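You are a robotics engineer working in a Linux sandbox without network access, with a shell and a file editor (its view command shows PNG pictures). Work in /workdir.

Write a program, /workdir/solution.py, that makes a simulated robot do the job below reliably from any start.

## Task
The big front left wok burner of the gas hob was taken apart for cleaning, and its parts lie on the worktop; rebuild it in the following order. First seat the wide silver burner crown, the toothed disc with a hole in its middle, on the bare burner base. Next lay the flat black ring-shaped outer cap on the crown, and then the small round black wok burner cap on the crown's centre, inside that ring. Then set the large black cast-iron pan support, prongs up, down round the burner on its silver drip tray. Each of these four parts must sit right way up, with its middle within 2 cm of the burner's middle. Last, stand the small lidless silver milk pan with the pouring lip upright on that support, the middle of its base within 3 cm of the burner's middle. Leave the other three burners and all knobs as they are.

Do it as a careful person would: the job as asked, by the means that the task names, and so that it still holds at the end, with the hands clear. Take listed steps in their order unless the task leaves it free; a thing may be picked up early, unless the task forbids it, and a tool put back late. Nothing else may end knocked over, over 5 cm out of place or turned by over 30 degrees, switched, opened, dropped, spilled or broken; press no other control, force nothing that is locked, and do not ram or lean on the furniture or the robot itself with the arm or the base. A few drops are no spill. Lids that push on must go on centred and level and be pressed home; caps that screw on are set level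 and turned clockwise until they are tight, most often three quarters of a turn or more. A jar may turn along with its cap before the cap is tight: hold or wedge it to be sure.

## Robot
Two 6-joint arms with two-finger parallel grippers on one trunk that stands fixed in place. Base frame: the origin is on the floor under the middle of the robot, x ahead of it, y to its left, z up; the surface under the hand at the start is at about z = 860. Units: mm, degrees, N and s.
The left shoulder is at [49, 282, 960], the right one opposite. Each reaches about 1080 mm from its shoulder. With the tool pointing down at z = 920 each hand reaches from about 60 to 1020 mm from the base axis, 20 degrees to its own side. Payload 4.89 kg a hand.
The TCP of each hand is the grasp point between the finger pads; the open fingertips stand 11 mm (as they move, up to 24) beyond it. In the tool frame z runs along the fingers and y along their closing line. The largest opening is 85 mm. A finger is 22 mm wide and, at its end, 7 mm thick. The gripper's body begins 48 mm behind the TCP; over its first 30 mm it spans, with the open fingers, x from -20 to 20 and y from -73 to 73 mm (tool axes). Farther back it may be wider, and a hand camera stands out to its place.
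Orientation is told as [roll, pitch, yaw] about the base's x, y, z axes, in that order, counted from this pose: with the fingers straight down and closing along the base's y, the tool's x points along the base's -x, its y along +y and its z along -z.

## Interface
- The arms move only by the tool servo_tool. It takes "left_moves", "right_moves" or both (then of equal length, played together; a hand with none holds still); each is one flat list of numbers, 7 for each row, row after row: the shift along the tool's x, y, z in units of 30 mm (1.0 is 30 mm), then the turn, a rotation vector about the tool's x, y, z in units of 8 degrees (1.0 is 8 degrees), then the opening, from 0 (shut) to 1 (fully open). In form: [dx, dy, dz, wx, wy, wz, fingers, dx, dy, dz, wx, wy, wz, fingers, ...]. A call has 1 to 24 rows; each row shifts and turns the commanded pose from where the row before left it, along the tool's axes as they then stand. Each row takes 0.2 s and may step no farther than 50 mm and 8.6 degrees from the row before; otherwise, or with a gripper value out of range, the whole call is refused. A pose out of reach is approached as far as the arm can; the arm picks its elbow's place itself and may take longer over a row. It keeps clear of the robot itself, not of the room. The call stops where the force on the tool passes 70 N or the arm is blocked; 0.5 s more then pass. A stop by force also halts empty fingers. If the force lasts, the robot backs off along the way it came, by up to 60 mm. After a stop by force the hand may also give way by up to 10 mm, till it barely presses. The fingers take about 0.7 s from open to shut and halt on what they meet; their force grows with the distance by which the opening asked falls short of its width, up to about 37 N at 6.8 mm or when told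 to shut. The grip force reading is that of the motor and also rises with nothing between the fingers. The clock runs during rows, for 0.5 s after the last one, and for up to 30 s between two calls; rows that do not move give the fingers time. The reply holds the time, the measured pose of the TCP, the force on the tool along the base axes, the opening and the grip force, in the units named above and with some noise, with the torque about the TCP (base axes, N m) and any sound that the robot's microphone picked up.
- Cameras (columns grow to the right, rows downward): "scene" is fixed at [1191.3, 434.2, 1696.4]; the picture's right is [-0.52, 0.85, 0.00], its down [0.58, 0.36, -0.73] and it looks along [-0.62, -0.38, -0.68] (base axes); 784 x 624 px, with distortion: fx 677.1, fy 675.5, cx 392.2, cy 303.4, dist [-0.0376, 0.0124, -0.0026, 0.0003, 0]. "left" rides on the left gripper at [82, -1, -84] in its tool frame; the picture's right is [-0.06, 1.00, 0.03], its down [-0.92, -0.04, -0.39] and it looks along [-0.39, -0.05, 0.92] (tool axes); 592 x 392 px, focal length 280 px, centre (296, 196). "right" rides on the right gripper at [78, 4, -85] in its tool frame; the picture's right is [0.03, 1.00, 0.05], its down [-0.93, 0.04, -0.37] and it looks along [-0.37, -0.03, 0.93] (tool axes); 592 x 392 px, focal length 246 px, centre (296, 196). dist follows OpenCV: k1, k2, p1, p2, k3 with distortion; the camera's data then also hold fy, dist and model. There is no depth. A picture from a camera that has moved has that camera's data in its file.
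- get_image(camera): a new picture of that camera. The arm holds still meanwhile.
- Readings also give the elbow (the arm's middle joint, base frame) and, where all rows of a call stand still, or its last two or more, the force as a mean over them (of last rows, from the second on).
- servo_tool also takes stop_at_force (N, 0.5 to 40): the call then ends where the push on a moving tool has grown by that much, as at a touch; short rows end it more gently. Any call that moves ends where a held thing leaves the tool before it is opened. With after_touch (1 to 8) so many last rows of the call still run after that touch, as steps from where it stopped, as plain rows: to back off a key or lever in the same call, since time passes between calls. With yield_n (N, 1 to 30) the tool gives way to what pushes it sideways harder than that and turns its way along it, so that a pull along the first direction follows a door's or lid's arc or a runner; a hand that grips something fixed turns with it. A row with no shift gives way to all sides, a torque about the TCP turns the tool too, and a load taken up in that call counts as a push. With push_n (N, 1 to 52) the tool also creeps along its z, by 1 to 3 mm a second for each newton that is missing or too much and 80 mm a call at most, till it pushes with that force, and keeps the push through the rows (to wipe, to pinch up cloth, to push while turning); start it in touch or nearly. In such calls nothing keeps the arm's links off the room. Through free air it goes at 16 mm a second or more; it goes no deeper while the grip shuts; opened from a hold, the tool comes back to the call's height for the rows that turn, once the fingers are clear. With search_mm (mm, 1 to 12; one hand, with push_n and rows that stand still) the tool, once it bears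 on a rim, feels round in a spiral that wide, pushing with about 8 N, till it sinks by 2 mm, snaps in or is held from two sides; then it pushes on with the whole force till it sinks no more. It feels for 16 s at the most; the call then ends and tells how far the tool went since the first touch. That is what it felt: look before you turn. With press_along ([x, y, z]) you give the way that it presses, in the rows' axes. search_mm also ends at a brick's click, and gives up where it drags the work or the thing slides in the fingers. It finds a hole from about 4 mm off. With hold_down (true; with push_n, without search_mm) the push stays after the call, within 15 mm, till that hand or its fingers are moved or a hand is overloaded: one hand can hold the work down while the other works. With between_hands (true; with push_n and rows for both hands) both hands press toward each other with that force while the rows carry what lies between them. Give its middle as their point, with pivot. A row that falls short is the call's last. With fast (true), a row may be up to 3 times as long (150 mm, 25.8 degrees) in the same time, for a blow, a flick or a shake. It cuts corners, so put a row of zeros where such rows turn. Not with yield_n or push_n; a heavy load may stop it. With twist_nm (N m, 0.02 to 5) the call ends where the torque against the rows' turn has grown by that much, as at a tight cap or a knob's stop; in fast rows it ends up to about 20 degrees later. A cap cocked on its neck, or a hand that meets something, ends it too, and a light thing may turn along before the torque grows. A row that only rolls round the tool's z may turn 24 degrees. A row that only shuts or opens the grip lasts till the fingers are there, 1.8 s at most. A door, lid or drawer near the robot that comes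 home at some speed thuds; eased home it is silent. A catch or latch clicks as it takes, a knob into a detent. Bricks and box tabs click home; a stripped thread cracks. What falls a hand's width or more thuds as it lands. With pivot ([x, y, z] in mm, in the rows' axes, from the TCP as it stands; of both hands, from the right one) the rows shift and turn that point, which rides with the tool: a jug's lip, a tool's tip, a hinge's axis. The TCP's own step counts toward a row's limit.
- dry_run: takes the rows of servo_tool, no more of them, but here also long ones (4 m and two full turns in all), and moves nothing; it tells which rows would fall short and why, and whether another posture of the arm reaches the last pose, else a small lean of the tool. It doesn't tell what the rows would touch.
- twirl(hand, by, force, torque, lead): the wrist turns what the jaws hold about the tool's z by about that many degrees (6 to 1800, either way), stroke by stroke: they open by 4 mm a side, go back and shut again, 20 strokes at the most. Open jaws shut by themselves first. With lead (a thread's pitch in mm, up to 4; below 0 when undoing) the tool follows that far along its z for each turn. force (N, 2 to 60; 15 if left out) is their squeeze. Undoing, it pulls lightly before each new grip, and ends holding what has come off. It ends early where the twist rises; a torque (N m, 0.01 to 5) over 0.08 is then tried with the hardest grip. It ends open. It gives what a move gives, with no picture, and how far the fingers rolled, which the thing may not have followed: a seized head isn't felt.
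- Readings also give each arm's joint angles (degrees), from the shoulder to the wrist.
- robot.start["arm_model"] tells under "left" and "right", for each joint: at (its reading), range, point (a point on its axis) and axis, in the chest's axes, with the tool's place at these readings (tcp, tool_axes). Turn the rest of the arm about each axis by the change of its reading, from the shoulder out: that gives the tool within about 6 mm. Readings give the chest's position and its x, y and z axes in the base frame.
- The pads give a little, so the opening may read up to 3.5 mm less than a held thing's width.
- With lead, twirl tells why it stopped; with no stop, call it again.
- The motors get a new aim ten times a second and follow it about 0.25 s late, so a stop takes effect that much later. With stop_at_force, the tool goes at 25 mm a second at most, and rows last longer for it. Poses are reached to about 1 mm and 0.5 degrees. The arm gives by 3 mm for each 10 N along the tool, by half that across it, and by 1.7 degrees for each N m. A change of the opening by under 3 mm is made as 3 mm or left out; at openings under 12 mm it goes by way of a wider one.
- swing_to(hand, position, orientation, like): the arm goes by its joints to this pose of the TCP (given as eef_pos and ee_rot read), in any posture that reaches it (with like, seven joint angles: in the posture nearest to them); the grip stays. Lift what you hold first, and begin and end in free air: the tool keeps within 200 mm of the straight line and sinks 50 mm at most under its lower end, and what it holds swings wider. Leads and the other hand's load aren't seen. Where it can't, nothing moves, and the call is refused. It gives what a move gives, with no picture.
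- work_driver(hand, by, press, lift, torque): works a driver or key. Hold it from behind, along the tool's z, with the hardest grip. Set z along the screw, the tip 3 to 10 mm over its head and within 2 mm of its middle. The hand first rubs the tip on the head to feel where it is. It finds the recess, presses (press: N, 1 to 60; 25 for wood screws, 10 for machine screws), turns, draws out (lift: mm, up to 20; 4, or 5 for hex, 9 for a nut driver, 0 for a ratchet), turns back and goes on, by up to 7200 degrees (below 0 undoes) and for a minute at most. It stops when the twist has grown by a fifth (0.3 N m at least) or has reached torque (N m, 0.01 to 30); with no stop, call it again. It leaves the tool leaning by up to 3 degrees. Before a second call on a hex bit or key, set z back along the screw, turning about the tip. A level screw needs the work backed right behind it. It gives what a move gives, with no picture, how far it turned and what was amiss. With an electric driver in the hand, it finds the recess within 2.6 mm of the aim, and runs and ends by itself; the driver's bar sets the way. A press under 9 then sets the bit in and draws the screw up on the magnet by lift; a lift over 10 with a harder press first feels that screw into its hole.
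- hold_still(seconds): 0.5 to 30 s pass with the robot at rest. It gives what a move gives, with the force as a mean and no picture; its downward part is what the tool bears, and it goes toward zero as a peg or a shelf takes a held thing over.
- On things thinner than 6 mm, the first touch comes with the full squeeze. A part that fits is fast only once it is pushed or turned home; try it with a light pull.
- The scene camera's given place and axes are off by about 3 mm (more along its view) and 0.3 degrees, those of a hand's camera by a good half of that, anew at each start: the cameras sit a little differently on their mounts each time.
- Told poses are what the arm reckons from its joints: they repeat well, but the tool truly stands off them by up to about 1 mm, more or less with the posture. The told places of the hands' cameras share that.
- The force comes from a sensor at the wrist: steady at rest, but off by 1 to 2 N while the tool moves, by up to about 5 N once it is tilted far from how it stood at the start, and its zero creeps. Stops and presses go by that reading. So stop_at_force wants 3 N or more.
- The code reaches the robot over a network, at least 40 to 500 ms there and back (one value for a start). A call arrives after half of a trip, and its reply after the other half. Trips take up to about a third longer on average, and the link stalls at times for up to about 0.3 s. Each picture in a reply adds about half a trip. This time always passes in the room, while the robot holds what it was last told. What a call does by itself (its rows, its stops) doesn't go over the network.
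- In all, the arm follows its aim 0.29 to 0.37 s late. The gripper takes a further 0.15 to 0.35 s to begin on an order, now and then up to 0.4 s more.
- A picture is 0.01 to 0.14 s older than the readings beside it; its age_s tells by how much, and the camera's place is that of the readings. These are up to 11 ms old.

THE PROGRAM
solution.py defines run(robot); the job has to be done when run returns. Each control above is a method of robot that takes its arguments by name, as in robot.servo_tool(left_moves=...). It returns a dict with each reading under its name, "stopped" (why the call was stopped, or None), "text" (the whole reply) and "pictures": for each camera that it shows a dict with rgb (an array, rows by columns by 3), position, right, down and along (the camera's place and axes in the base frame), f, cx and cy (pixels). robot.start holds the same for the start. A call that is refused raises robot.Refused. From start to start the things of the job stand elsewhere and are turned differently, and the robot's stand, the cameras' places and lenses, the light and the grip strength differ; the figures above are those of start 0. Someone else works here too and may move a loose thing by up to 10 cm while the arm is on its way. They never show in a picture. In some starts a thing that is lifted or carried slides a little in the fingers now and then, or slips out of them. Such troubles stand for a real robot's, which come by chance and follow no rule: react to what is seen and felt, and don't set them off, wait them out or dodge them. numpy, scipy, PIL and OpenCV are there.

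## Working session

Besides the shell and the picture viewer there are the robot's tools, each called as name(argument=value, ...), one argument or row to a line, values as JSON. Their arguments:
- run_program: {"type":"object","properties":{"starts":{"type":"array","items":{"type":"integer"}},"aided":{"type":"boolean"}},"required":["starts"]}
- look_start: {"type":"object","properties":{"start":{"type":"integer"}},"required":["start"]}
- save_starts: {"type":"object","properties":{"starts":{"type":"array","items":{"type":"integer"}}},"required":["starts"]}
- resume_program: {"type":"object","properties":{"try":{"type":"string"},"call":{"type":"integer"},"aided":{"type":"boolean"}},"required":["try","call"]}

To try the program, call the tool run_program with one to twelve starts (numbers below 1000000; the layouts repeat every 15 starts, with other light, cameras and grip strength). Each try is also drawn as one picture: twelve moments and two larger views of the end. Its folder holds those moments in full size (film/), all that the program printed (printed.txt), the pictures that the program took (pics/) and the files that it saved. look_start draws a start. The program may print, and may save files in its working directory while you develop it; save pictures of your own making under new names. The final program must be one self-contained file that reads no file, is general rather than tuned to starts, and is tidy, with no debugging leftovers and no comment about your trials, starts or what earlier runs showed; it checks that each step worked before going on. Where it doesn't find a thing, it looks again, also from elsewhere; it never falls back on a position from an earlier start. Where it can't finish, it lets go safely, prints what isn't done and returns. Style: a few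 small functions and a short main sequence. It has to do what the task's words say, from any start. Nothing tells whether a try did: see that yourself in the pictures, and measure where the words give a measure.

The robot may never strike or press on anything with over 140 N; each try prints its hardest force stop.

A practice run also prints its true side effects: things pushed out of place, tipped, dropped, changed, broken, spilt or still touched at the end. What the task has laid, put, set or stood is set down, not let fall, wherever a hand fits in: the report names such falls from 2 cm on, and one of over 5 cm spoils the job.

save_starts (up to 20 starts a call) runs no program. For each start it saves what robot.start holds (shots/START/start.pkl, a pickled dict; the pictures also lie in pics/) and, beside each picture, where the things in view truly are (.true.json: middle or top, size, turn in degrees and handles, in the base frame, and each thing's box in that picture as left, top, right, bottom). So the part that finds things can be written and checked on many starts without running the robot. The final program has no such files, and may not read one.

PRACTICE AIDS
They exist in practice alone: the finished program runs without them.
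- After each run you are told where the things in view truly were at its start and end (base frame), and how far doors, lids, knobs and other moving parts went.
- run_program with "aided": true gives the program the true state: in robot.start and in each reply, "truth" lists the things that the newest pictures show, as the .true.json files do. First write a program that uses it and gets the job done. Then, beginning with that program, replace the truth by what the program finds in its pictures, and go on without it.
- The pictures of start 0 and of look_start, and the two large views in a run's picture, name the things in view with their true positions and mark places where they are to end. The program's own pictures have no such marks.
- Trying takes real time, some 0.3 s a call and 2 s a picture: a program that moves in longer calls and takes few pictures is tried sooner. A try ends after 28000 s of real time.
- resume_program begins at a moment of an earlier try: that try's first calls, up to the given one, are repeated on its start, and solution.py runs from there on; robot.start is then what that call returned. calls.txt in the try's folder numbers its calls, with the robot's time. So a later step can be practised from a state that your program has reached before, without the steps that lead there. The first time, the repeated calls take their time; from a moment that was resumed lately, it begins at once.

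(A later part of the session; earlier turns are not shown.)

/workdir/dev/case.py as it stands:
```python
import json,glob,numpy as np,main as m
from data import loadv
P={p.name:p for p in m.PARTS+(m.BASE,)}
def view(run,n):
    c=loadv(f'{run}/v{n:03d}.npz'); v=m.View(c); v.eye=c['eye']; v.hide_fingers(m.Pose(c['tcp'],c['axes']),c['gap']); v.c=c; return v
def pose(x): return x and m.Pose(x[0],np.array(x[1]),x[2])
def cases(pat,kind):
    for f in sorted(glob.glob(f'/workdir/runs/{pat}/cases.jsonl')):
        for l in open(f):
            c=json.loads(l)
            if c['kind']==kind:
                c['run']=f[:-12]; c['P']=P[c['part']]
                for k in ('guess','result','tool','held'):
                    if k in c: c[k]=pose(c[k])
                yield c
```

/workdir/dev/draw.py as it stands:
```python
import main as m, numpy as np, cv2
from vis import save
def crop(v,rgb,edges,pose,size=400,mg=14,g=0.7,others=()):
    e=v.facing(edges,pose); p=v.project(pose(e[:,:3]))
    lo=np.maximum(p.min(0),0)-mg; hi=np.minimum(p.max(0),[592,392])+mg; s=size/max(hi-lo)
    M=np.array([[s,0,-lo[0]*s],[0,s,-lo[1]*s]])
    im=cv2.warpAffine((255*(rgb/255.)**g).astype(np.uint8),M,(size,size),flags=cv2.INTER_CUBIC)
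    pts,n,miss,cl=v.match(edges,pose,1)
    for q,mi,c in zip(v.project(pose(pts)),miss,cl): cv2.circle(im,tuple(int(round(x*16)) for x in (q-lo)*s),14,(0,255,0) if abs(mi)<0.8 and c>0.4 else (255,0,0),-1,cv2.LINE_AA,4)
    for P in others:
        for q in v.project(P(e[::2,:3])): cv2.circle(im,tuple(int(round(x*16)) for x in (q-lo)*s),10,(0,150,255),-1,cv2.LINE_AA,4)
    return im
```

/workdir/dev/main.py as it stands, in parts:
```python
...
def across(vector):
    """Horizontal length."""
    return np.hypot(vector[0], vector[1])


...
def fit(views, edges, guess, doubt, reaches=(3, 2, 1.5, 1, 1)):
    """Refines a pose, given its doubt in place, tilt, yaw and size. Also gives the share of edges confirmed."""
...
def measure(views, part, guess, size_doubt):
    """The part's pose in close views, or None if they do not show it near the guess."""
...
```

```bash
cd /workdir && python dev/dig.py 017 | sed -E 's/(herr|err|slid|low)\([^)]*\) ?//g'; ls runs/017_start12 | grep -v npz
```

```text
start1 P -0.7 crown | P DROP([-19.7 -3.2  6. ]) MISS(v21 0.36) MISS(v51 0.35) P HELDMISS(v57) -5.6 crown | P notake MISS(v63 0.30) P -1.1 ring | ring | DROP(relay) P -1.6 P DROP([-7.8 1.8 6. ]) centre | P DROP([-39.9 -2.6  6. ]) MISS(v94 0.35) NOT([-37.5   3.   18.1] tilt 13.2) P 1.0 NOT([ 0.8 -0.6  0.6] tilt 3.1) P pre(v112 3.3 0.76) 4.6 4.5 4.4 4.3 4.3 4.5 4.6 4.7 4.4 NOT([0.2 0.6 3.5] tilt 4.8) P 4.6 4.6 4.3 4.3 3.7 4.5 4.7 0.1 centre | P -0.3 pan | DROP(relay) PR 0.7 P SLIP P SLIP P DROP([-39.  8.7  6. ]) MISS(v159 0.51) MISS(v175 0.32)
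start11 P DROP([-17.9 -8.9  6. ]) MISS(v14 0.38) P 1.4 crown | P DROP([-19.7 -3.6  6. ]) MISS(v34 0.40) P -6.9 crown | P 0.0 ring | ring | DROP(relay) P -0.4 P 0.9 centre | P DROP([-16.9 -10.7  6. ]) NOT([-11.   -8.   15.1] tilt 10.8) P 0.2 centre | P -0.2 pan | DROP(relay) PR -0.6 P DROP([-7.6 -2.6 6. ]) milk |
start12 Pl5 DROP([-97.9 20.5  6. ]) MISS(v14 0.50) Pl5 -0.9 crown | P DROP([-100.  -2.3  6. ]) MISS(v34 0.51) P -0.9 ring | ring | DROP(relay) P -0.7 Pl10 DROP([-19.1 -5.9  6. ]) NOT([-15.3  -1.7   4.3] tilt 2.6) Pl20 -0.3 ring | ring | Pl10 0.4 centre | P DROP([-7.8 1.7 6. ]) NOT([-9.6  5.6  2.6] tilt 2.0) P -0.9 centre | P -1.1 pan | DROP(relay) PR -0.2 P -0.3 milk |
start4 P notake MISS(v13 0.28) P 0.2 crown | P DROP([-39.5 -6.1  6. ]) MISS(v33 0.45) P -5.6 crown | P SLIP P -0.5 ring | ring | P 0.9 centre | P -0.6 pan | PR SLIP PR SLIP PR DROP([-38.7 -10.3  6. ]) MISS(v86 0.18) MISS(v95 0.32) MISS(v104 0.32)
start9 P notake MISS(v13 0.21) P DROP([-99.  14.2  6. ]) MISS(v26 0.40) P -0.4 crown | P DROP([-89.9 -43.9  6. ]) MISS(v46 0.47) P 0.5 NOT([0.1 0.6 6.9] tilt 7.3) NOT([0.1 0.6 6.9] tilt 7.3) P 2.3 NOT([ 0.6 -0.5  6.7] tilt 7.2) NOT([ 0.6 -0.5  6.7] tilt 7.2) P SLIP MISS(v69 0.38)
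calls.txt
cases.jsonl
film
film.png
log.txt
pics
printed.txt
solution.py
```

```bash
cd /workdir && grep -v "stop " runs/017_start12/log.txt | sed -n '/DROP centre cap/,$p' | cut -c1-230 | head -70
```

```text
  379 DROP centre cap [-19.1  -5.9   6. ]
  385  measure v59 centre cap [920.2 163.3 950.6] tilt 2.6 yaw -90 size 1.005 sh 0.92 | TRUE [920.  164.  950.5] tilt 2 yaw 104.0
  385 NOT SEATED centre cap [-15.3  -1.7   4.3] tilt 2.6
  385  plan centre cap ('left', 'sides 15 50 lean 20 twist -90') goal [ 554.1 -152.7  856.2]
  390    pre v61 [ 0.1 -0.4 -0.7] 0.94
  398      slow end - aim [-0.3  0.1  0.3] F [ 0.  -0.2 -0.8]
  400    held v62 [918.9 163.7 952.1] tilt 3.5 yaw 15 size 1.005 slid [ 1.  -0.7 -1.5] [ 1.4 -0.3 -0.5] sh 0.75 0.81 0.80 0.80 | TRUE [920.  163.  950.5] tilt 2 yaw 104.0
  400    take True gap 60.1 N 27.9 off [-0.4 -1.   0.3]
  409    held v63 [ 554.  -152.2  970.6] tilt 0.6 yaw 50 size 1.005 slid [-0.6  0.7  1.4] [-1.1  0.1  0.4] sh 0.95 0.94 0.95 0.94 | TRUE [ 554.  -152.   969.5] tilt 0 yaw 139.0
  420      slow end - aim [-0.4  0.5  5.7] F [-1.1  0.7 -0.7]
  430      SHORT [-1.9 -1.9  2.3]
  435  measure v64 centre cap [ 555.3 -152.2  856.2] tilt 0.2 yaw 50 size 1.005 sh 0.96 | TRUE [ 554.  -152.   856.5] tilt 0 yaw 139.0
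  444      SHORT [ 0.4  2.8 -1.6]
  445  measure v66 ring cap [934.1 165.2 944. ] tilt 0.1 yaw 180 size 1.002 sh 0.93 | TRUE [934.  166.  943.9] tilt 0 yaw -61.0
  445 SEATED ring cap [-1.4  0.1  0.2] tilt 0.1
  445 SEATED ring cap [-0.   1.   0.2] tilt 0.1
  445  plan centre cap ('left', 'sides -130 -90 lean 10 twist 90') goal [934.1 164.1 946.3]
  450      SHORT [ 1.  -1.7  2.2]
  451    pre v68 [-1.3 -0.2 -0.2] 0.98
  459      slow end - aim [ 0.1 -0.2  0.6] F [-0.2 -0.1 -0.6]
  461    held v69 [ 553.7 -152.3  856.8] tilt 0.4 yaw -130 size 1.005 slid [0.4 0.1 0.1] [ 0.  -0.2 -0. ] sh 0.93 0.97 0.98 0.91 | TRUE [ 554.  -152.   856.5] tilt 0 yaw 139.0
  461    take True gap 60.1 N 28.2 off [-1.2 -0.4  0.8]
  470    held v70 [934.2 164.6 972.1] tilt 0.8 yaw -90 size 1.005 slid [-0.  -0.  -0.3] [ 0.2 -0.1 -0. ] sh 0.91 0.90 0.89 0.90 | TRUE [934.  165.  971.5] tilt 0 yaw 179.0
  476      slow end - aim [ 0.  -0.4  6.4] F [-0.9  0.4  0.1]
  484  measure v71 centre cap [934.2 163.8 946.7] tilt 0.8 yaw -90 size 1.005 sh 0.87 | TRUE [934.  164.  946.5] tilt 0 yaw 179.0
  484 SEATED centre cap [ 0.1 -0.4  0.4] tilt 0.8
  490  measure v73 pan support [569.9 380.5 856. ] tilt 0.3 yaw 27 size 1.001 sh 0.84 | TRUE [570.  381.  856.2] tilt 0 yaw 162.0
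  490  plan pan support ('left', 'sides 117 180 lean 0 twist -90') goal [934.5 165.1 914.8]
  494    pre v75 [-0.4 -0.2  0.9] 0.77
  501      slow end - aim [-0.2 -0.6  0.4] F [-0.8  0.2  0.1]
  504    held v76 [570.2 379.9 856.6] tilt 0.2 yaw 116 size 1.001 slid [-0.8  0.4 -0.2] [0.5 0.1 0.2] sh 0.65 0.46 0.48 0.41 | TRUE [570.  380.  856.2] tilt 0 yaw 161.0
  504    take True gap 58.1 N 28.2 off [-0.  -1.2  0.4]
  518 DROP pan support [-7.8  1.7  6. ]
  526  measure v77 pan support [925.  170.7 917.5] tilt 2.0 yaw -90 size 1.001 sh 0.61 | TRUE [924.  172.  917.2] tilt 2 yaw -137.0
  526 NOT SEATED pan support [-9.6  5.6  2.6] tilt 2.0
  526  plan pan support ('left', 'sides 180 -90 lean 0 twist 90') goal [569.9 380.5 856. ]
  533    pre v79 [-0.3  0.4  1.4] 0.63
  540      slow end - aim [-0.1  0.1 -0.9] F [-0.6  0.1 -0.1]
  542    held v80 [923.5 171.6 917.7] tilt 2.4 yaw 178 size 1.001 slid [ 0.1 -0.5 -1.3] [-0.  -2.3  1.5] sh 0.61 0.46 0.44 0.43 | TRUE [923.  173.  917.2] tilt 2 yaw -137.0
  542    take True gap 58.1 N 27.4 off [-0.6  0.6 -0.7]
  552    held v81 [569.  380.  973.5] tilt 2.1 yaw -91 size 1.001 slid [ 0.1 -0.1 -0.2] [ 0.2 -0.1 -0.3] sh 0.65 0.63 0.37 0.40 | TRUE [568.  380.  973.2] tilt 2 yaw -46.0
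  565      slow end - aim [-1.   0.2  5.1] F [-0.1  0.5 -6. ]
  574  measure v82 pan support [569.8 380.5 855.9] tilt 0.1 yaw -90 size 1.001 sh 0.88 | TRUE [570.  381.  856.2] tilt 0 yaw -45.0
  579  measure v84 centre cap [934.  163.9 946.5] tilt 0.6 yaw -90 size 1.005 sh 0.82 | TRUE [934.  164.  946.5] tilt 0 yaw 179.0
  579 SEATED centre cap [-0.1 -0.2  0.2] tilt 0.6
  579  plan pan support ('left', 'sides -90 180 lean 0 twist 90') goal [934.5 165.1 914.8]
  584    pre v86 [0.4 0.2 0.5] 0.80
  592      slow end - aim [-0.3 -0.2  0. ] F [-0.2  0.1 -0.1]
  594    held v87 [569.8 379.7 856.8] tilt 0.2 yaw -90 size 1.001 slid [-0.3 -1.  -0.6] [ 0.4 -0.   0.1] sh 0.65 0.52 0.41 0.41 | TRUE [569.  380.  856.2] tilt 0 yaw -45.0
  594    take True gap 58.1 N 28.0 off [-0.   0.1  0. ]
  604    held v88 [932.9 162.8 970.9] tilt 0.2 yaw 180 size 1.001 slid [ 0.1  0.3 -0.1] [-0.3 -0.   0.1] sh 0.67 0.54 0.38 0.67 | TRUE [933.  163.  970.2] tilt 0 yaw -135.0
  614      slow end - aim [-0.4 -0.1  4.9] F [ 0.4  0.1 -4.9]
  626  measure v89 pan support [935.3 165.1 914.6] tilt 0.1 yaw -180 size 1.001 sh 0.67 | TRUE [935.  166.  914.2] tilt 0 yaw -135.0
  626 SEATED pan support [ 0.7 -0.1 -0.2] tilt 0.1
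  631      SHORT [-1.2 -1.8  1.4]
  636  measure v91 milk pan [ 551.3 -335.3  855.8] tilt 0.9 yaw -86 size 1.001 sh 0.75 | TRUE [ 548.4 -334.   856.8] tilt 0 yaw -85.0
  636 DROP relay
  636  plan milk pan ('right', 'sides -86 -70 lean 38 twist 0') goal [569.9 380.5 856. ]
  642    pre v93 [-0.2 -0.9  0.6] 0.78
  649      slow end - aim [ 0.3 -0.4  0.4] F [1.9 0.1 0.3]
  652    held v94 [ 550.6 -336.9  856. ] tilt 0.6 yaw -86 size 1.001 slid [ 0.5 -0.4 -0.7] [ 0.5 -0.1  1. ] sh 0.79 0.69 0.81 0.80 | TRUE [ 548.4 -334.   855.8] tilt 0 yaw -85.0
  652    take True gap 24.9 N 27.4 off [ 0.4 -1.1  0. ]
  663    held v95 [569.8 379.7 972.2] tilt 1.1 yaw -70 size 1.001 slid [ 0.1 -0.1 -0. ] [ 0.1  0.4 -0.3] sh 0.71 0.70 0.73 0.64 | TRUE [567.8 381.4 971.8] tilt 1 yaw -70.0
  675      slow end - aim [0.6 0.4 5.8] F [ 1.6 -0.1 -3.1]
  685      SHORT [3.3 0.  1.3]
  689  measure v96 milk pan [569.  381.9 855.7] tilt 0.6 yaw -70 size 1.001 sh 0.87 | TRUE [567.8 383.4 856.8] tilt 0 yaw -70.0
  689  plan milk pan ('left', 'sides -70 100 lean 38 twist 0') goal [935.3 165.1 970.3]
  695    pre v98 [-0.1  0.1  0.2] 0.90
  702      slow end - aim [-0.4  0.   0.7] F [0.2 0.6 0.6]
  704    held v99 [568.7 381.9 856.3] tilt 0.4 yaw -70 size 1.001 slid [ 0.2  0.  -0.1] [0.1 0.2 0.3] sh 0.94 0.92 0.92 0.59 | TRUE [566.8 383.4 856.8] tilt 0 yaw -70.0
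```

```bash
cd /workdir && sed -n '/DROP ring/,$p' runs/017_start9/log.txt | cut -c1-250 | head -70
```

```text
  250 DROP ring cap [-89.9 -43.9   6. ]
  258  measure v46 ring cap None sh 0.47 | TRUE [679.  142.  852.9] tilt 3 yaw 57.0
  263      SHORT [-1.  -2.5  1.9]
  283  sighted v48 ring cap [678. 142. 851.] [680. 141. 849.] [681. 142. 853.] [682. 145. 851.] [678. 141. 856.]
  289  measure v55 ring cap [678.3 141.4 853.4] tilt 2.1 yaw -0 size 0.999 sh 0.88 | TRUE [679.  142.  852.9] tilt 3 yaw 57.0
  289  sighted v48 centre cap [ 503. -355.  845.] [ 503. -352.  847.] [945. -70. 935.] [944. -62. 937.] [943. -76. 941.]
  289  sighted v48 pan support [505. 425. 849.] [506. 424. 850.] [972. -69. 883.] [ 987. -101.  853.]
  289  sighted v48 milk pan [ 671. -416.  851.] [ 671. -417.  852.] [ 668. -419.  856.] [930. 211. 842.] [920. -48. 871.]
  289  plan ring cap ('left', 'sides 90 180 lean 0 twist -90') goal [903.4 201.7 937.3]
  297    pre v57 [ 0.2  0.1 -0.2] 0.91
  305      slow end - aim [0.1 0.2 0.4] F [-0.2  0.3  0.5]
  307    held v58 [678.8 141.7 853.1] tilt 2.5 yaw 90 size 0.999 slid [ 0.1  0.5 -3.2] [ 0.5 -0.6 -0. ] sh 0.87 0.82 0.86 0.85 | TRUE [679.  142.  852.9] tilt 3 yaw 57.0
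  307    take True gap 25.5 N 25.4 off [ 0.4 -0.1 -3.7]
  314    held v59 [903.  200.2 966.7] tilt 0.9 yaw 180 size 0.999 slid [ 0.2  0.  -0.4] [ 0.1 -0.2 -0. ] sh 0.79 0.78 0.54 0.45 | TRUE [903.  201.  966.9] tilt 1 yaw 147.0
  320      stop row 11 (left hand): the force on the tool changed by as much as  [856.9 202.5 969.3] F [0.1 0.6 0.5] gap 25.5
  320      slow end - aim [0.  0.2 6.5] F [0.1 0.6 0.5]
  329  measure v60 ring cap [903.4 202.3 944.2] tilt 7.3 yaw 180 size 0.999 sh 0.87 | TRUE [904.  203.  944.9] tilt 8 yaw 147.0
  329 NOT SEATED ring cap [0.1 0.6 6.9] tilt 7.3
  329 NOT SEATED ring cap [0.1 0.6 6.9] tilt 7.3
  329  plan ring cap ('left', 'sides -91 180 lean 0 twist 90') goal [903.4 201.7 937.3]
  333    pre v62 [-0.6 -0.4  1. ] 0.93
  341      stop row 12 (left hand): the force on the tool changed by as much as  [899.2 156.1 968.6] F [-0.4  0.4  1.4] gap 42.4
  341      slow end - aim [-0.2 -0.1  2.4] F [-0.4  0.4  1.4]
  343    held v63 [901.8 201.3 944.3] tilt 7.5 yaw -91 size 0.999 slid [ 0.5 -0.9 -0.9] [ 0.2 -0.4  0. ] sh 0.76 0.76 0.77 0.78 | TRUE [902.  202.  943.9] tilt 8 yaw 148.0
  343    take True gap 25.5 N 25.8 off [-0.9 -0.3 -0.9]
  350    held v64 [902.1 202.4 965.4] tilt 0.8 yaw -180 size 0.999 slid [0.3 0.1 0.1] [ 0.2 -0.   0. ] sh 0.79 0.59 0.57 0.77 | TRUE [903.  202.  965.9] tilt 1 yaw 58.0
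  355      stop row 11 (left hand): the force on the tool changed by as much as  [857.  200.9 971.1] F [ 0.1  0.1 -0.3] gap 25.5
  355      slow end - aim [0.3 0.1 8.3] F [ 0.1  0.1 -0.3]
  364  measure v65 ring cap [903.9 201.2 944. ] tilt 7.2 yaw -180 size 0.999 sh 0.85 | TRUE [904.  202.  944.9] tilt 7 yaw 59.0
  364 NOT SEATED ring cap [ 0.6 -0.5  6.7] tilt 7.2
  364 NOT SEATED ring cap [ 0.6 -0.5  6.7] tilt 7.2
  364  plan ring cap ('left', 'sides -90 180 lean 0 twist 90') goal [903.4 201.7 937.3]
  368    pre v67 [-1.   0.   1.2] 0.90
  376      slow end - aim [ 0.2 -0.1  2.3] F [0.  0.5 3.4]
  378    held v68 [902.6 202.4 944.2] tilt 7.3 yaw -90 size 0.999 slid [ 0.3 -0.5 -1.8] [-0.  -0.3  0. ] sh 0.69 0.71 0.71 0.71 | TRUE [903.  203.  943.9] tilt 7 yaw 60.0
  378    take True gap 25.5 N 25.5 off [-0.9  1.4 -1.9]
  380      SHORT [ 0.2 -1.6 -2.7]
  383      stop row 7 (left hand): the held thing left the tool; the commanded p [880.5 176.9 999. ] F [0.  0.5 0.5] gap 0.0
  391  measure v69 ring cap None sh 0.38 | TRUE [946.  250.  930.9] tilt 23 yaw 33.0
  406      SHORT [-2.3  1.9 -2.5]
  416  sighted v71 ring cap [934. -62. 937.] [1117.  233.  937.] [935. -79. 941.]
  440  sighted v78 ring cap [1103.  215.  931.] [935. -78. 941.]
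  445      SHORT [-1.9 -0.9  1.8]
  456      SHORT [-2.1  1.4 -2.8]
  465  sighted v85 ring cap [934. -63. 937.] [913. -60. 939.] [934. -81. 942.]
  470      SHORT [-1.5 -0.3  2. ]
  480      SHORT [-1.2  1.3 -2.7]
  490  sighted v92 ring cap [935. -76. 941.] [1119.  235.  936.]
  505      SHORT [-1.5  0.5 -2.1]
  514  sighted v99 ring cap [931. -63. 939.] [910. -59. 937.]
```

```bash
cd /workdir && grep -n "crown" runs/017_start9/log.txt | cut -c1-200 | tail -6; cd dev && cat > /tmp/a.py <<'E'
from case import *
from draw import *
run='/workdir/runs/017_start9'
for n in (39,40,41,45,46,59,60,62,64,65,67,69,70):
    v=view(run,n)
    print(n,[(t['name'][:18],t.get('centre',t.get('top')),t.get('tilt'),t.get('yaw')) for t in (v.c['truth'].values() if isinstance(v.c['truth'],dict) else v.c['truth']) if t['name'] in('wok burner crown','ring-shaped outer burner cap','wok burner base')])
E
PYTHONPATH=. python /tmp/a.py; cat data.py vis.py | head -60
```

```text
27:  132  measure v26 crown None sh 0.40 | TRUE [688.  233.  853.8] tilt 3 yaw 81.0
28:  157  sighted v28 crown [690. 233. 855.] [688. 232. 857.] [686. 232. 856.] [683. 233. 859.] [685. 237. 857.]
29:  164  measure v35 crown [687.9 233.4 853.5] tilt 3.3 yaw -4 size 1.002 sh 0.87 | TRUE [688.  233.  853.8] tilt 3 yaw 81.0
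34:  164  plan crown ('left', 'sides 86 140 lean 0 twist -90') goal [903.5 201.1 920.3]
42:  204  measure v40 crown [903.4 201.7 920.4] tilt 0.8 yaw 136 size 1.002 sh 0.82 | TRUE [904.  202.  920.8] tilt 0 yaw 130.0
43:  204 SEATED crown [-0.1  0.7  0.1] tilt 0.8
import numpy as np,glob,json
def loadv(f):
    d=np.load(f); c={k:(d[k] if d[k].ndim else d[k].item()) for k in d.files}; m=json.loads(c.pop('meta')); t=m.get('truth') or []; t=t['things'] if isinstance(t,dict) else t
    c.update(m); c['T']={x['name']:x for x in t}; c['file']=f; return c
def tags(run):
    return [(f,json.loads(str(np.load(f)['meta']))['tag']) for f in sorted(glob.glob(f'{run}/v*.npz'))]
def pick(run,tag): return [loadv(f) for f,t in tags(run) if t.startswith(tag)]
import json,numpy as np,cv2
from PIL import Image
def load(f):
    d=json.load(open(f[:-4]+'.json')); d={k:(np.array(v) if isinstance(v,list) else v) for k,v in d.items()}
    d['rgb']=np.array(Image.open(f).convert('RGB')); return d
def proj(c,P):
    d=np.asarray(P,float)-c['position']; z=d@c['along']; x=d@c['right']/z; y=d@c['down']/z
    if 'dist' in c:
        k1,k2,p1,p2,k3=c['dist']; r=x*x+y*y; g=1+k1*r+k2*r*r+k3*r**3
        x,y=x*g+2*p1*x*y+p2*(r+2*x*x),y*g+p1*(r+2*y*y)+2*p2*x*y
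    return np.stack([c['cx']+c['f']*x,c['cy']+c.get('fy',c['f'])*y],-1)-0.5
def rect(c,o,u,v,hw,hh,s=4,grid=10):
    a,b=np.meshgrid(np.arange(-hw*s,hw*s+1)/s,np.arange(-hh*s,hh*s+1)/s)
    P=np.array(o,float)+a[...,None]*np.array(u,float)+b[...,None]*np.array(v,float)
    m=proj(c,P).astype(np.float32)
    im=cv2.remap(c['rgb'],m[...,0],m[...,1],cv2.INTER_CUBIC)
    if grid:
        g=(np.abs(a%grid)<1e-6)&(np.abs(b%grid)<1e-6)
        g=cv2.dilate(g.astype(np.uint8),np.ones((2,2)))>0
        im[g]=(255,0,0)
        cv2.drawMarker(im,(int(hw*s),int(hh*s)),(0,255,0),0,10)
    return im
def gam(im,g=0.6): return (255*(im/255.)**g).astype(np.uint8)
def save(ims,f,cols=3):
    h=max(i.shape[0] for i in ims);w=max(i.shape[1] for i in ims)
    W=np.zeros((h*((len(ims)+cols-1)//cols),w*cols,3),np.uint8)
    for n,i in enumerate(ims):
        if i.ndim==2: i=np.dstack([i]*3)
        W[h*(n//cols):h*(n//cols)+i.shape[0],w*(n%cols):w*(n%cols)+i.shape[1]]=i
    Image.fromarray(W).save(f)Traceback (most recent call last):
  File "/tmp/a.py", line 1, in <module>
    from case import *
  File "/workdir/dev/case.py", line 1, in <module>
    import json,glob,numpy as np,main as m
  File "/workdir/dev/main.py", line 10, in <module>
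    import cv2
ModuleNotFoundError: No module named 'cv2'
```

```bash
cd /workdir/dev && cat > /tmp/b.py <<'E'
from case import *
run='/workdir/runs/017_start12'
for n in (66,70,71,72,77,78,79,80,84,85,88,89,90,100,101,102):
    try: v=view(run,n)
    except Exception as e: continue
    print(n,[(t['name'][:18],t.get('centre',t.get('top')),t.get('tilt'),t.get('yaw')) for t in (v.c['truth'].values() if isinstance(v.c['truth'],dict) else v.c['truth']) if t['name'] in('wok burner crown','ring-shaped outer burner cap','wok burner cap')])
E
PYTHONPATH=. python /tmp/b.py
```

```text
Traceback (most recent call last):
  File "/tmp/b.py", line 1, in <module>
    from case import *
  File "/workdir/dev/case.py", line 1, in <module>
    import json,glob,numpy as np,main as m
  File "/workdir/dev/main.py", line 10, in <module>
    import cv2
ModuleNotFoundError: No module named 'cv2'
```

```bash
cd /workdir/dev && python - < /tmp/a.py; echo; python - < /tmp/b.py
```

```text
39 [('wok burner crown', [904.0, 203.0, 978.0], 1, 133.0), ('wok burner base', [904.0, 201.0, 920.0], None, -88.0), ('ring-shaped outer ', [635.0, -60.0, 852.0], 0, -64.0)]
40 [('wok burner crown', [904.0, 202.0, 935.0], 0, 130.0), ('wok burner base', [904.0, 201.0, 920.0], None, -88.0), ('ring-shaped outer ', [635.0, -60.0, 852.0], 0, -64.0)]
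41 [('wok burner crown', [904.0, 202.0, 935.0], 0, 130.0), ('wok burner base', [904.0, 201.0, 920.0], None, -88.0), ('ring-shaped outer ', [635.0, -60.0, 852.0], 0, -64.0)]
45 [('wok burner crown', [904.0, 202.0, 935.0], 0, 130.0), ('wok burner base', [904.0, 201.0, 920.0], None, -88.0), ('ring-shaped outer ', [635.0, -60.0, 853.0], 0, -63.0)]
46 [('wok burner crown', [905.0, 201.0, 935.0], 0, 130.0), ('wok burner base', [904.0, 201.0, 920.0], None, -88.0), ('ring-shaped outer ', [679.0, 142.0, 855.0], 3, 57.0)]
59 [('wok burner crown', [905.0, 201.0, 935.0], 0, 130.0), ('wok burner base', [904.0, 201.0, 920.0], None, -88.0), ('ring-shaped outer ', [903.0, 201.0, 969.0], 1, 147.0)]
60 [('wok burner crown', [905.0, 202.0, 935.0], 0, 130.0), ('wok burner base', [904.0, 201.0, 920.0], None, -88.0), ('ring-shaped outer ', [904.0, 203.0, 947.0], 8, 147.0)]
62 [('wok burner crown', [905.0, 202.0, 935.0], 0, 130.0), ('wok burner base', [904.0, 201.0, 920.0], None, -88.0), ('ring-shaped outer ', [904.0, 203.0, 947.0], 8, 147.0)]
64 [('wok burner crown', [905.0, 200.0, 935.0], 0, 130.0), ('wok burner base', [904.0, 201.0, 920.0], None, -88.0), ('ring-shaped outer ', [903.0, 202.0, 968.0], 1, 58.0)]
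65 [('wok burner crown', [905.0, 200.0, 935.0], 0, 130.0), ('wok burner base', [904.0, 201.0, 920.0], None, -88.0), ('ring-shaped outer ', [904.0, 202.0, 947.0], 7, 59.0)]
67 [('wok burner crown', [905.0, 200.0, 935.0], 0, 130.0), ('wok burner base', [904.0, 201.0, 920.0], None, -88.0), ('ring-shaped outer ', [904.0, 202.0, 947.0], 7, 59.0)]
69 [('wok burner crown', [905.0, 201.0, 935.0], 0, 131.0), ('wok burner base', [904.0, 201.0, 920.0], None, -88.0), ('ring-shaped outer ', [946.0, 250.0, 933.0], 23, 33.0)]
70 [('wok burner crown', [905.0, 201.0, 935.0], 0, 131.0), ('wok burner base', [904.0, 201.0, 920.0], None, -88.0), ('ring-shaped outer ', [946.0, 250.0, 933.0], 23, 33.0)]

66 [('wok burner crown', [934.0, 165.0, 941.0], 0, 130.0), ('ring-shaped outer ', [934.0, 166.0, 946.0], 0, -61.0), ('wok burner cap', [554.0, -152.0, 861.0], 0, 139.0)]
70 [('wok burner crown', [934.0, 165.0, 941.0], 0, 130.0), ('ring-shaped outer ', [934.0, 166.0, 946.0], 0, -61.0), ('wok burner cap', [934.0, 165.0, 976.0], 0, 179.0)]
71 [('wok burner crown', [935.0, 165.0, 941.0], 0, 130.0), ('ring-shaped outer ', [935.0, 166.0, 946.0], 0, -61.0), ('wok burner cap', [934.0, 164.0, 951.0], 0, 179.0)]
72 [('wok burner crown', [935.0, 165.0, 941.0], 0, 130.0), ('ring-shaped outer ', [935.0, 166.0, 946.0], 0, -61.0), ('wok burner cap', [934.0, 164.0, 951.0], 0, 179.0)]
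77 [('wok burner crown', [935.0, 165.0, 941.0], 0, 130.0), ('ring-shaped outer ', [935.0, 166.0, 946.0], 0, -61.0), ('wok burner cap', [934.0, 164.0, 951.0], 0, 179.0)]
78 [('wok burner crown', [935.0, 165.0, 941.0], 0, 130.0), ('ring-shaped outer ', [935.0, 166.0, 946.0], 0, -61.0), ('wok burner cap', [934.0, 164.0, 951.0], 0, 179.0)]
79 [('wok burner crown', [935.0, 165.0, 941.0], 0, 130.0), ('ring-shaped outer ', [935.0, 166.0, 946.0], 0, -61.0), ('wok burner cap', [934.0, 164.0, 951.0], 0, 179.0)]
80 [('wok burner crown', [935.0, 165.0, 941.0], 0, 130.0), ('ring-shaped outer ', [935.0, 166.0, 946.0], 0, -61.0), ('wok burner cap', [934.0, 164.0, 951.0], 0, 179.0)]
84 [('wok burner crown', [934.0, 165.0, 941.0], 0, 130.0), ('ring-shaped outer ', [933.0, 167.0, 953.0], 7, -61.0), ('wok burner cap', [934.0, 164.0, 951.0], 0, 179.0)]
85 [('wok burner crown', [934.0, 165.0, 941.0], 0, 130.0), ('ring-shaped outer ', [933.0, 167.0, 953.0], 7, -61.0), ('wok burner cap', [934.0, 164.0, 951.0], 0, 179.0)]
88 [('wok burner crown', [934.0, 165.0, 941.0], 0, 130.0), ('ring-shaped outer ', [933.0, 167.0, 953.0], 7, -61.0), ('wok burner cap', [934.0, 164.0, 951.0], 0, 179.0)]
89 [('wok burner crown', [934.0, 165.0, 941.0], 0, 130.0), ('ring-shaped outer ', [933.0, 167.0, 953.0], 7, -61.0), ('wok burner cap', [934.0, 164.0, 951.0], 0, 179.0)]
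90 [('wok burner crown', [934.0, 165.0, 941.0], 0, 130.0), ('ring-shaped outer ', [933.0, 167.0, 953.0], 7, -61.0), ('wok burner cap', [934.0, 164.0, 951.0], 0, 179.0)]
100 [('wok burner crown', [934.0, 165.0, 941.0], 0, 130.0), ('ring-shaped outer ', [933.0, 167.0, 953.0], 7, -61.0), ('wok burner cap', [934.0, 164.0, 951.0], 0, 179.0)]
101 [('wok burner crown', [934.0, 165.0, 941.0], 0, 130.0), ('ring-shaped outer ', [933.0, 167.0, 953.0], 7, -61.0), ('wok burner cap', [934.0, 164.0, 951.0], 0, 179.0)]
102 [('wok burner crown', [934.0, 165.0, 941.0], 0, 130.0), ('ring-shaped outer ', [933.0, 167.0, 953.0], 7, -61.0), ('wok burner cap', [934.0, 164.0, 951.0], 0, 179.0)]
```

```bash
cd /workdir/dev && cat > t7.py <<'E'
from case import *; import sys
np.set_printoptions(precision=1,suppress=True,linewidth=200)
last={}
for c in cases(sys.argv[1],'measure'):
    P=c['P']; r=c['result']; L=last.setdefault(c['run'],{})
    if not r: continue
    L[P]=r
    if P in (m.CAP,m.SUPPORT) and m.BASE in L and m.across(r.point-L[m.BASE].point)<8:
        vs=[view(c['run'],k) for k in c['views']]; out=[]
        for o in (m.RING,m.CAP):
            if o is P or o not in L: continue
            p,sh=m.fit(vs,o.edges,L[o],(1.5,0.5,0,0))
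            q=m.measure(vs,o,L[o],0)
            out.append('%s sh %.2f d %s | %s'%(o.name[:4],sh,p.point-L[o].point,q and '%s t%.1f'%(q.point-L[o].point,q.tilt)))
        print(c['run'][-11:],c['views'][0],P.name[:6],*out)
E
python t7.py '01[0-7]*' | cut -c1-170
```

```text
010_start21 37 centre ring sh 0.68 d [ 0.2 -0.  -0. ] | [ 0.1  0.1 -0. ] t0.7
010_start21 43 pan su ring sh 0.71 d [0.5 0.  0.5] | [0.5 0.1 0.5] t0.5 cent sh 0.71 d [ 0.5 -0.2  1. ] | [-0.2 -0.2  0.3] t7.6
010_start23 34 centre ring sh 0.77 d [-0.2 -0.8  0.2] | [-0.2 -0.8  0.2] t0.4
010_start23 68 centre ring sh 0.75 d [-0.5 -0.4  0.3] | [-0.6 -0.4  0.4] t0.7
010_start23 74 pan su ring sh 0.79 d [-0.9 -0.8  0.9] | [-0.9 -0.8  1. ] t0.1 cent sh 0.70 d [-0.2 -0.6  0.3] | [-0.8 -0.9  1.4] t2.5
010_start24 45 centre ring sh 0.76 d [-0.2  0.4  0.4] | [-0.2  0.5  0.4] t0.8
010_start24 50 centre ring sh 0.76 d [-0.6 -0.1  0.4] | [-0.6 -0.1  0.4] t0.8
010_start24 56 pan su ring sh 0.70 d [-0.4 -0.7  0.2] | [-0.4 -0.7  0.4] t0.3 cent sh 0.59 d [-0.2 -0.3  0.8] | [-0.9  0.2  3.5] t4.4
010_start25 36 centre ring sh 0.82 d [ 0.1 -0.   0.5] | [ 0.1 -0.   0.5] t0.2
010_start25 52 pan su ring sh 0.84 d [0.3 0.4 0.9] | [0.3 0.5 1.1] t0.6 cent sh 0.77 d [-0.5  0.1  1.1] | [-1.   0.2  1.8] t0.5
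010_start26 44 centre ring sh 0.82 d [-0.2 -0.   0.1] | [-0.1 -0.   0.1] t0.3
010_start26 50 pan su ring sh 0.82 d [-0.8 -0.4  0.8] | [-0.8 -0.4  0.8] t0.5 cent sh 0.81 d [ 0.  -0.3  0.8] | [-0.4 -0.3  1.6] t1.6
010_start27 28 centre ring sh 0.81 d [-0.4  1.1  0.7] | [-0.4  1.2  0.8] t0.1
010_start27 36 pan su ring sh 0.80 d [-0.5  1.7  0.6] | [-0.5  1.8  0.7] t0.3 cent sh 0.77 d [-0.3  0.6  0.5] | [-0.6  0.5  0.8] t1.2
010_start28 26 centre ring sh 0.80 d [-0.3 -0.   0.6] | [-0.3 -0.1  0.6] t0.4
010_start28 32 pan su ring sh 0.72 d [-0.5  0.1  1. ] | [-0.5  0.2  1.2] t0.2 cent sh 0.71 d [0.1 0.2 0.2] | [-0.7  0.2 -0. ] t4.0
010_start29 28 centre ring sh 0.78 d [0.8 0.7 0.2] | [0.8 0.8 0.2] t0.4
010_start29 36 pan su ring sh 0.83 d [0.  0.8 0.8] | [0.  0.9 0.6] t0.9 cent sh 0.69 d [-0.6  0.5  1. ] | [-1.3  0.4  2. ] t2.3
010_start31 34 centre ring sh 0.82 d [-0.1  0.1  0.5] | [-0.1 -0.   0.6] t0.4
010_start31 40 pan su ring sh 0.79 d [-0.6  0.5  0.8] | [-0.6  0.4  0.6] t1.4 cent sh 0.71 d [-0.1  0.4  0.6] | [-0.3  0.5  0.8] t2.0
010_start32 34 centre ring sh 0.83 d [-0.9  0.1  0.4] | [-1.   0.   0.4] t0.3
010_start32 50 pan su ring sh 0.79 d [-1.   0.3  0.4] | [-1.   0.2  0.4] t0.7 cent sh 0.80 d [0.5 0.2 0.1] | [ 0.6  0.2 -0. ] t0.6
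011_start33 29 centre ring sh 0.81 d [-0.2  0.4 -0.2] | [-0.2  0.4 -0.2] t0.4
011_start33 36 pan su ring sh 0.77 d [-0.8  0.3  0.7] | [-0.9  0.5  0.7] t0.6 cent sh 0.63 d [-0.9 -0.1  0.9] | [-1.4 -0.3  1.1] t3.7
011_start34 41 centre ring sh 0.76 d [ 0.2 -0.3 -0.3] | [ 0.2 -0.3 -0.3] t0.4
011_start34 48 pan su ring sh 0.78 d [-0.3 -0.5  0.6] | [-0.3 -0.5  0.7] t0.6 cent sh 0.71 d [ 0.3 -0.6 -0.1] | [ 0.  -0.1  2.6] t4.8
011_start35 29 centre ring sh 0.58 d [ 0.1 -0.9 -0.1] | [ 0.1 -0.8 -0.1] t0.4
011_start35 32 centre ring sh 0.66 d [-0.2 -0.7  0.2] | [-0.1 -0.6  0.3] t0.2
011_start35 37 centre ring sh 0.83 d [-0.2 -0.8  0. ] | [-0.2 -0.9  0. ] t0.8
011_start35 44 pan su ring sh 0.67 d [-0.3 -0.1  0.5] | [-0.4 -0.1  0.7] t0.5 cent sh 0.66 d [-0.   0.  -0.2] | [-1.   0.2  1.1] t2.0
011_start37 42 centre ring sh 0.79 d [-0.  -0.1 -0. ] | [-0.  -0.2 -0. ] t0.2
011_start37 49 pan su ring sh 0.79 d [-0.7  0.   0.3] | [-0.7 -0.   0.2] t0.7 cent sh 0.74 d [-0.1  0.1  0.1] | [-0.3  0.   0.4] t1.0
011_start39 30 centre ring sh 0.84 d [ 0.2 -0.3  0.2] | [ 0.2 -0.4  0.3] t0.6
011_start39 37 pan su ring sh 0.82 d [0.3 0.2 0.1] | [ 0.3  0.2 -0.1] t0.8 cent sh 0.85 d [ 0.5  0.2 -0.7] | [ 0.5  0.2 -0.9] t1.1
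011_start40 53 centre ring sh 0.73 d [ 0.2  0.2 -0.1] | [ 0.2  0.2 -0.1] t0.5
011_start40 60 pan su ring sh 0.72 d [0.2 0.4 0.7] | [-0.   0.4  1.1] t0.2 cent sh 0.64 d [-0.7  0.2  0.6] | [1.4 0.1 0.4] t4.3
011_start42 29 centre ring sh 0.81 d [ 0.1  0.4 -0.1] | [ 0.1  0.4 -0.1] t0.2
011_start42 36 pan su ring sh 0.78 d [-0.   0.4  0.3] | [-0.   0.5  0.7] t0.8 cent sh 0.87 d [-0.1 -0.1  0.6] | [-0.4 -0.   0.8] t1.3
011_start45 46 centre ring sh 0.64 d [ 0.9  0.9 -0.3] | [ 0.8  0.9 -0.3] t0.9
011_start45 53 pan su ring sh 0.63 d [0.5 1.  0.9] | [0.5 1.1 0.9] t0.4 cent sh 0.67 d [-0.6 -0.5  0.3] | [-0.8 -0.4  0.5] t1.9
016_start11 67 centre ring sh 0.84 d [0.3 0.2 0. ] | [0.3 0.2 0. ] t0.1
016_start11 80 centre ring sh 0.84 d [1.  1.8 0.3] | [1.  1.8 0.3] t0.3
016_start11 85 pan su ring sh 0.83 d [0.9 1.8 0.5] | [0.9 1.9 0.5] t0.4 cent sh 0.71 d [ 0.1 -0.1  0.1] | [ 0.  -0.2  0.3] t1.5
016_start13 74 centre ring sh 0.78 d [ 0.1 -0.5 -0.4] | [ 0.1 -0.5 -0.4] t0.2
016_start13 94 pan su ring sh 0.80 d [ 0.8 -2.5  0.2] | [ 0.9 -2.6  0.1] t0.0 cent sh 0.74 d [0.2 0.1 0.4] | [-0.1  0.1  0.9] t1.1
016_start14 94 centre ring sh 0.89 d [ 0.2  0.1 -0.1] | [ 0.2  0.1 -0.1] t0.3
016_start14 99 centre ring sh 0.91 d [ 0.  -1.6  0.1] | [ 0.  -1.6  0.1] t0.2
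016_start14 132 pan su ring sh 0.84 d [ 0.5 -1.1  0.3] | [ 0.4 -1.2  0.5] t0.3 cent sh 0.74 d [0.8 0.  0. ] | [-0.5 -0.4  0.8] t3.4
/016_start3 42 centre ring sh 0.84 d [0.5 0.2 0.3] | [0.5 0.2 0.3] t0.3
/016_start3 55 centre ring sh 0.83 d [-1.1 -1.6  0. ] | [-1.1 -1.7  0. ] t0.4
/016_start3 60 pan su ring sh 0.79 d [-1.1 -1.3  1. ] | [-1.1 -1.4  1. ] t0.9 cent sh 0.75 d [0.3 0.3 0.7] | [0.1 0.3 1.1] t1.5
/016_start9 75 centre ring sh 0.80 d [-0.3 -0.1  0.4] | [-0.3 -0.1  0.5] t0.2
/016_start9 80 centre ring sh 0.79 d [ 0.  -0.   0.1] | [0.  0.  0.2] t0.1
/016_start9 117 centre ring sh 0.81 d [ 0.6 -2.9  0.1] | [ 0.5 -2.9  0.1] t0.1
/016_start9 126 pan su ring sh 0.83 d [-0.1 -2.6  0.5] | [-0.1 -2.6  0.4] t0.5 cent sh 0.78 d [-0.4  0.4 -0.1] | [-1.2  1.   1.5] t1.8
/017_start1 88 centre ring sh 0.83 d [ 0.3 -0.1 -0.1] | [ 0.3 -0.1 -0.1] t0.3
/017_start1 110 centre ring sh 0.84 d [ 0.2  0.5 -0.2] | [ 0.2  0.5 -0.2] t0.3
/017_start1 123 centre ring sh 0.80 d [ 0.8 -0.4 -0.4] | [ 0.9 -0.4 -0.4] t0.3
/017_start1 135 centre ring sh 0.87 d [ 0.7 -0.4  0. ] | [ 0.7 -0.4  0. ] t0.3
/017_start1 140 pan su ring sh 0.76 d [-0.   0.3  0.3] | [0.  0.4 0.2] t0.5 cent sh 0.79 d [-0.2  0.4  0.2] | [-0.5  0.4  0.6] t1.2
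017_start11 67 centre ring sh 0.87 d [-0.2  0.1  0.3] | [-0.2  0.1  0.3] t0.0
017_start11 80 centre ring sh 0.86 d [-0.5  0.4  0.1] | [-0.5  0.4  0.1] t0.2
017_start11 85 pan su ring sh 0.78 d [-0.6  0.1  0.8] | [-0.6  0.1  0.9] t0.3 cent sh 0.68 d [-0.3 -0.4  0.7] | [ 0.9 -0.8  1.7] t4.3
017_start12 71 centre ring sh 0.85 d [ 0.4  0.1 -0.4] | [ 0.4  0.1 -0.4] t0.3
017_start12 84 centre ring sh 0.36 d [-1.2  0.5  4.2] | [-0.5  0.9  6.1] t7.2
017_start12 89 pan su ring sh 0.61 d [-0.2  0.2  6.4] | [-0.8  0.8  6.3] t7.8 cent sh 0.76 d [ 0.1 -0.4  0.2] | [-0.4 -0.3  0.6] t2.3
/017_start4 65 centre ring sh 0.91 d [-0.2  0.1  0.7] | [-0.2  0.1  0.7] t0.5
/017_start4 72 pan su ring sh 0.80 d [-0.5  0.5  0.5] | [-0.5  0.5  0.6] t0.3 cent sh 0.72 d [-0.4  0.2 -0.1] | [-0.7  0.1 -1.1] t7.1
```

```bash
cd /workdir/dev && python - <<'E'
from case import *
run='/workdir/runs/017_start1'
for n in (76,77,78,79,80,88,94,103,108,109,110,112,114,115,118,121,123,125,127,130,133,134,135):
    try: v=view(run,n)
    except Exception as e: continue
    print(n,[(t['name'][-5:],t.get('centre',t.get('top')),t.get('tilt'),t.get('yaw')) for t in v.c['T'].values() if t['name'] in('wok burner crown','ring-shaped outer burner cap','wok burner cap')])
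E
sed -n '/measure v103/,/measure v135/p' ../runs/017_start1/log.txt | grep -v stop | cut -c1-120 | head -40
```

```text
76 [('crown', [876.0, 283.0, 947.0], 0, -82.0), ('r cap', [875.0, 283.0, 980.0], 0, 70.0), ('r cap', [522.0, -175.0, 867.0], 0, -102.0)]
77 [('crown', [877.0, 283.0, 947.0], 0, -82.0), ('r cap', [878.0, 283.0, 952.0], 0, 70.0), ('r cap', [522.0, -175.0, 867.0], 0, -102.0)]
78 [('crown', [877.0, 283.0, 947.0], 0, -82.0), ('r cap', [878.0, 283.0, 952.0], 0, 70.0), ('r cap', [522.0, -175.0, 867.0], 0, -102.0)]
79 [('crown', [877.0, 283.0, 947.0], 0, -82.0), ('r cap', [878.0, 283.0, 952.0], 0, 70.0), ('r cap', [522.0, -175.0, 867.0], 0, -102.0)]
80 [('crown', [877.0, 283.0, 947.0], 0, -82.0), ('r cap', [878.0, 283.0, 952.0], 0, 70.0), ('r cap', [522.0, -175.0, 867.0], 0, -102.0)]
88 [('crown', [877.0, 283.0, 947.0], 0, -82.0), ('r cap', [878.0, 283.0, 952.0], 0, 70.0), ('r cap', [878.0, 282.0, 957.0], 0, -86.0)]
94 [('crown', [877.0, 283.0, 947.0], 0, -82.0), ('r cap', [878.0, 283.0, 952.0], 0, 70.0), ('r cap', [878.0, 282.0, 957.0], 0, -86.0)]
103 [('crown', [877.0, 283.0, 947.0], 0, -82.0), ('r cap', [878.0, 283.0, 952.0], 0, 70.0), ('r cap', [878.0, 282.0, 957.0], 0, -86.0)]
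108 [('crown', [877.0, 283.0, 947.0], 0, -82.0), ('r cap', [878.0, 284.0, 952.0], 0, 71.0), ('r cap', [878.0, 283.0, 957.0], 0, -86.0)]
109 [('crown', [877.0, 283.0, 947.0], 0, -82.0), ('r cap', [878.0, 284.0, 952.0], 0, 71.0), ('r cap', [878.0, 283.0, 957.0], 0, -86.0)]
110 [('crown', [877.0, 283.0, 947.0], 0, -82.0), ('r cap', [878.0, 284.0, 952.0], 0, 71.0), ('r cap', [878.0, 283.0, 957.0], 0, -86.0)]
112 [('crown', [877.0, 283.0, 947.0], 0, -82.0), ('r cap', [878.0, 284.0, 952.0], 0, 71.0), ('r cap', [878.0, 283.0, 957.0], 0, -86.0)]
114 [('crown', [877.0, 281.0, 947.0], 0, -85.0), ('r cap', [878.0, 282.0, 952.0], 0, 69.0), ('r cap', [878.0, 284.0, 980.0], 4, -174.0)]
115 [('crown', [877.0, 282.0, 947.0], 0, -85.0), ('r cap', [878.0, 282.0, 952.0], 0, 69.0), ('r cap', [876.0, 283.0, 971.0], 0, -175.0)]
118 [('crown', [877.0, 282.0, 947.0], 0, -85.0), ('r cap', [878.0, 282.0, 952.0], 0, 69.0), ('r cap', [876.0, 284.0, 971.0], 0, -175.0)]
121 [('crown', [877.0, 282.0, 947.0], 0, -85.0), ('r cap', [878.0, 282.0, 952.0], 0, 69.0), ('r cap', [875.0, 283.0, 972.0], 0, -174.0)]
123 [('crown', [877.0, 282.0, 947.0], 0, -85.0), ('r cap', [878.0, 282.0, 952.0], 0, 69.0), ('r cap', [877.0, 284.0, 960.0], 6, -175.0)]
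125 [('crown', [877.0, 282.0, 947.0], 0, -85.0), ('r cap', [878.0, 282.0, 952.0], 0, 69.0), ('r cap', [877.0, 284.0, 960.0], 6, -175.0)]
127 [('crown', [877.0, 282.0, 947.0], 0, -85.0), ('r cap', [878.0, 282.0, 952.0], 0, 69.0), ('r cap', [876.0, 284.0, 981.0], 1, -175.0)]
130 [('crown', [877.0, 282.0, 947.0], 0, -85.0), ('r cap', [878.0, 282.0, 952.0], 0, 69.0), ('r cap', [877.0, 283.0, 971.0], 0, -174.0)]
133 [('crown', [877.0, 281.0, 947.0], 0, -85.0), ('r cap', [878.0, 282.0, 952.0], 0, 69.0), ('r cap', [877.0, 285.0, 972.0], 0, -175.0)]
134 [('crown', [877.0, 281.0, 947.0], 0, -85.0), ('r cap', [878.0, 282.0, 952.0], 0, 69.0), ('r cap', [875.0, 284.0, 971.0], 0, -175.0)]
135 [('crown', [877.0, 282.0, 947.0], 0, -85.0), ('r cap', [878.0, 283.0, 952.0], 0, 69.0), ('r cap', [876.0, 283.0, 957.0], 0, -175.0)]
  596  measure v103 pan support [838.8 285.9 939.5] tilt 13.2 yaw -42 size 0.998 sh 0.79 | TRUE [832.  284.  938.2] tilt
  596 NOT SEATED pan support [-37.5   3.   18.1] tilt 13.2
  596  sighted v96 milk pan [ 653. -317.  868.] [ 655. -312.  865.] [ 657. -312.  865.] [848. 294. 866.] [896.  23. 901.
  596  plan pan support ('left', 'sides 49 120 lean 0 twist -90') goal [482.1 418.6 862.5]
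  602    pre v105 [0.1 0.1 0.1] 0.72
  609      slow end - aim [ 0.2  0.  -0.2] F [-0.7  0.5  0.5]
  611    held v106 [839.4 286.5 939.5] tilt 13.4 yaw 50 size 0.998 slid [-0.1  0.4 -0.3] [ 0.2 -0.2 -0.8] sh 0.68 0.65 0
  611    take True gap 58.0 N 91.0 off [ 0.5  0.  -0.2]
  620    held v107 [482.1 418.3 978.3] tilt 0.4 yaw 121 size 0.998 slid [ 0.3 -0.1  0.1] [ 0.  -0.   0.2] sh 0.57 0.53 0
  632      slow end - aim [-0.2  0.1  7. ] F [-0.2  0.3 -6.3]
  640  measure v108 pan support [482.2 419.7 863.1] tilt 0.6 yaw 120 size 0.998 sh 0.84 | TRUE [482.  419.  862.2] tilt 
  644      SHORT [-0.1 -3.3 -0.6]
  645  measure v110 centre cap [877.5 283.3 953.5] tilt 3.1 yaw -120 size 1.002 sh 0.71 | TRUE [878.  283.  952.5] tilt 
  645 NOT SEATED centre cap [ 0.8 -0.6  0.6] tilt 3.1
  645  plan centre cap ('left', 'sides 150 60 lean 0 twist -90') goal [876.7 283.9 952.9]
  650    pre v112 [-1.  -1.9  2.5] 0.76
  657      slow end - aim [-0.2 -0.  -0.5] F [-0.5  0.2 -0.3]
  660    held v113 [876.1 281.2 955.3] tilt 1.0 yaw 150 size 1.002 slid [ 0.2 -0.3 -0.1] [-3.8 -0.4 -0. ] sh 0.92 0.77 0
  660    take True gap 60.0 N 90.3 off [-1.5 -1.8  1.7]
  666    held v114 [878.1 284.3 976.3] tilt 3.8 yaw 60 size 1.002 slid [-1.7  1.1  1.3] [ 0.4  0.5 -0. ] sh 0.65 0.64 0.
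  671      slow end - aim [-0.2 -0.2 10.6] F [ 0.1  0.6 -0.2]
  673    held v115 [876.2 283.6 967. ] tilt 0.2 yaw 60 size 1.002 slid [ 0.1 -0.1 -0.1] [ 0.2 -0.2  0. ] sh 0.62 0.61 0.
  678      slow end - aim [ 0.4 -0.4 10.5] F [-0.3  0.1 -0.2]
  679    held v116 [876.7 283.4 968. ] tilt 0.1 yaw 60 size 1.002 slid [-0.  -0.  -0.3] [ 0.1  0.1 -0. ] sh 0.59 0.53 0.
  684      slow end - aim [ 0.   0.2 10.4] F [-0.5  0.  -0.1]
  686    held v117 [877.6 284.4 967.6] tilt 0.3 yaw 60 size 1.002 slid [0.4 0.2 0. ] [-0.   0.2 -0. ] sh 0.64 0.57 0.61 
  690      slow end - aim [ 0.   0.1 10.3] F [0.  0.4 0.1]
  692    held v118 [876.3 284.8 967. ] tilt 0.1 yaw 60 size 1.002 slid [-0.  -0.2  0.4] [-0.  -0.2  0. ] sh 0.60 0.63 0.
  697      slow end - aim [-0.5 -0.5 10.3] F [-0.2  0.6  0.3]
  698    held v119 [875.8 282.2 967.3] tilt 0.3 yaw 60 size 1.002 slid [-0.2 -0.1 -0.3] [ 0.1  0.3 -0. ] sh 0.63 0.61 0.
  703      slow end - aim [-0.1  0.3 10.5] F [ 0.   1.  -0.4]
  704    held v120 [877.3 285.5 967.1] tilt 0.3 yaw 60 size 1.002 slid [0.  0.4 0.2] [-0.2  0.1 -0. ] sh 0.60 0.61 0.59 
  709      slow end - aim [-0.5 -0.2 10.6] F [-0.3  0.4 -0.8]
  711    held v121 [875.2 283.4 967.8] tilt 0.1 yaw 60 size 1.002 slid [-0.1  0.  -0.1] [ 0.1  0.  -0. ] sh 0.66 0.53 0.
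  716      slow end - aim [-0.6  1.  10.7] F [0.4 0.4 0.2]
  717    held v122 [877.  283.2 967.3] tilt 0.2 yaw 60 size 1.002 slid [ 0.2 -0.1 -0.2] [ 0. -0.  0.] sh 0.64 0.60 0.63 
  722      slow end - aim [ 0.3  0.6 10.4] F [-0.6  0.5 -1.2]
  730  measure v123 centre cap [876.9 284.5 956.4] tilt 4.8 yaw 60 size 1.002 sh 0.86 | TRUE [877.  284.  955.5] tilt 6 
  730 NOT SEATED centre cap [0.2 0.6 3.5] tilt 4.8
  730  plan centre cap ('left', 'sides -120 -120 lean 0 twist 90') goal [876.7 283.9 952.9]
```

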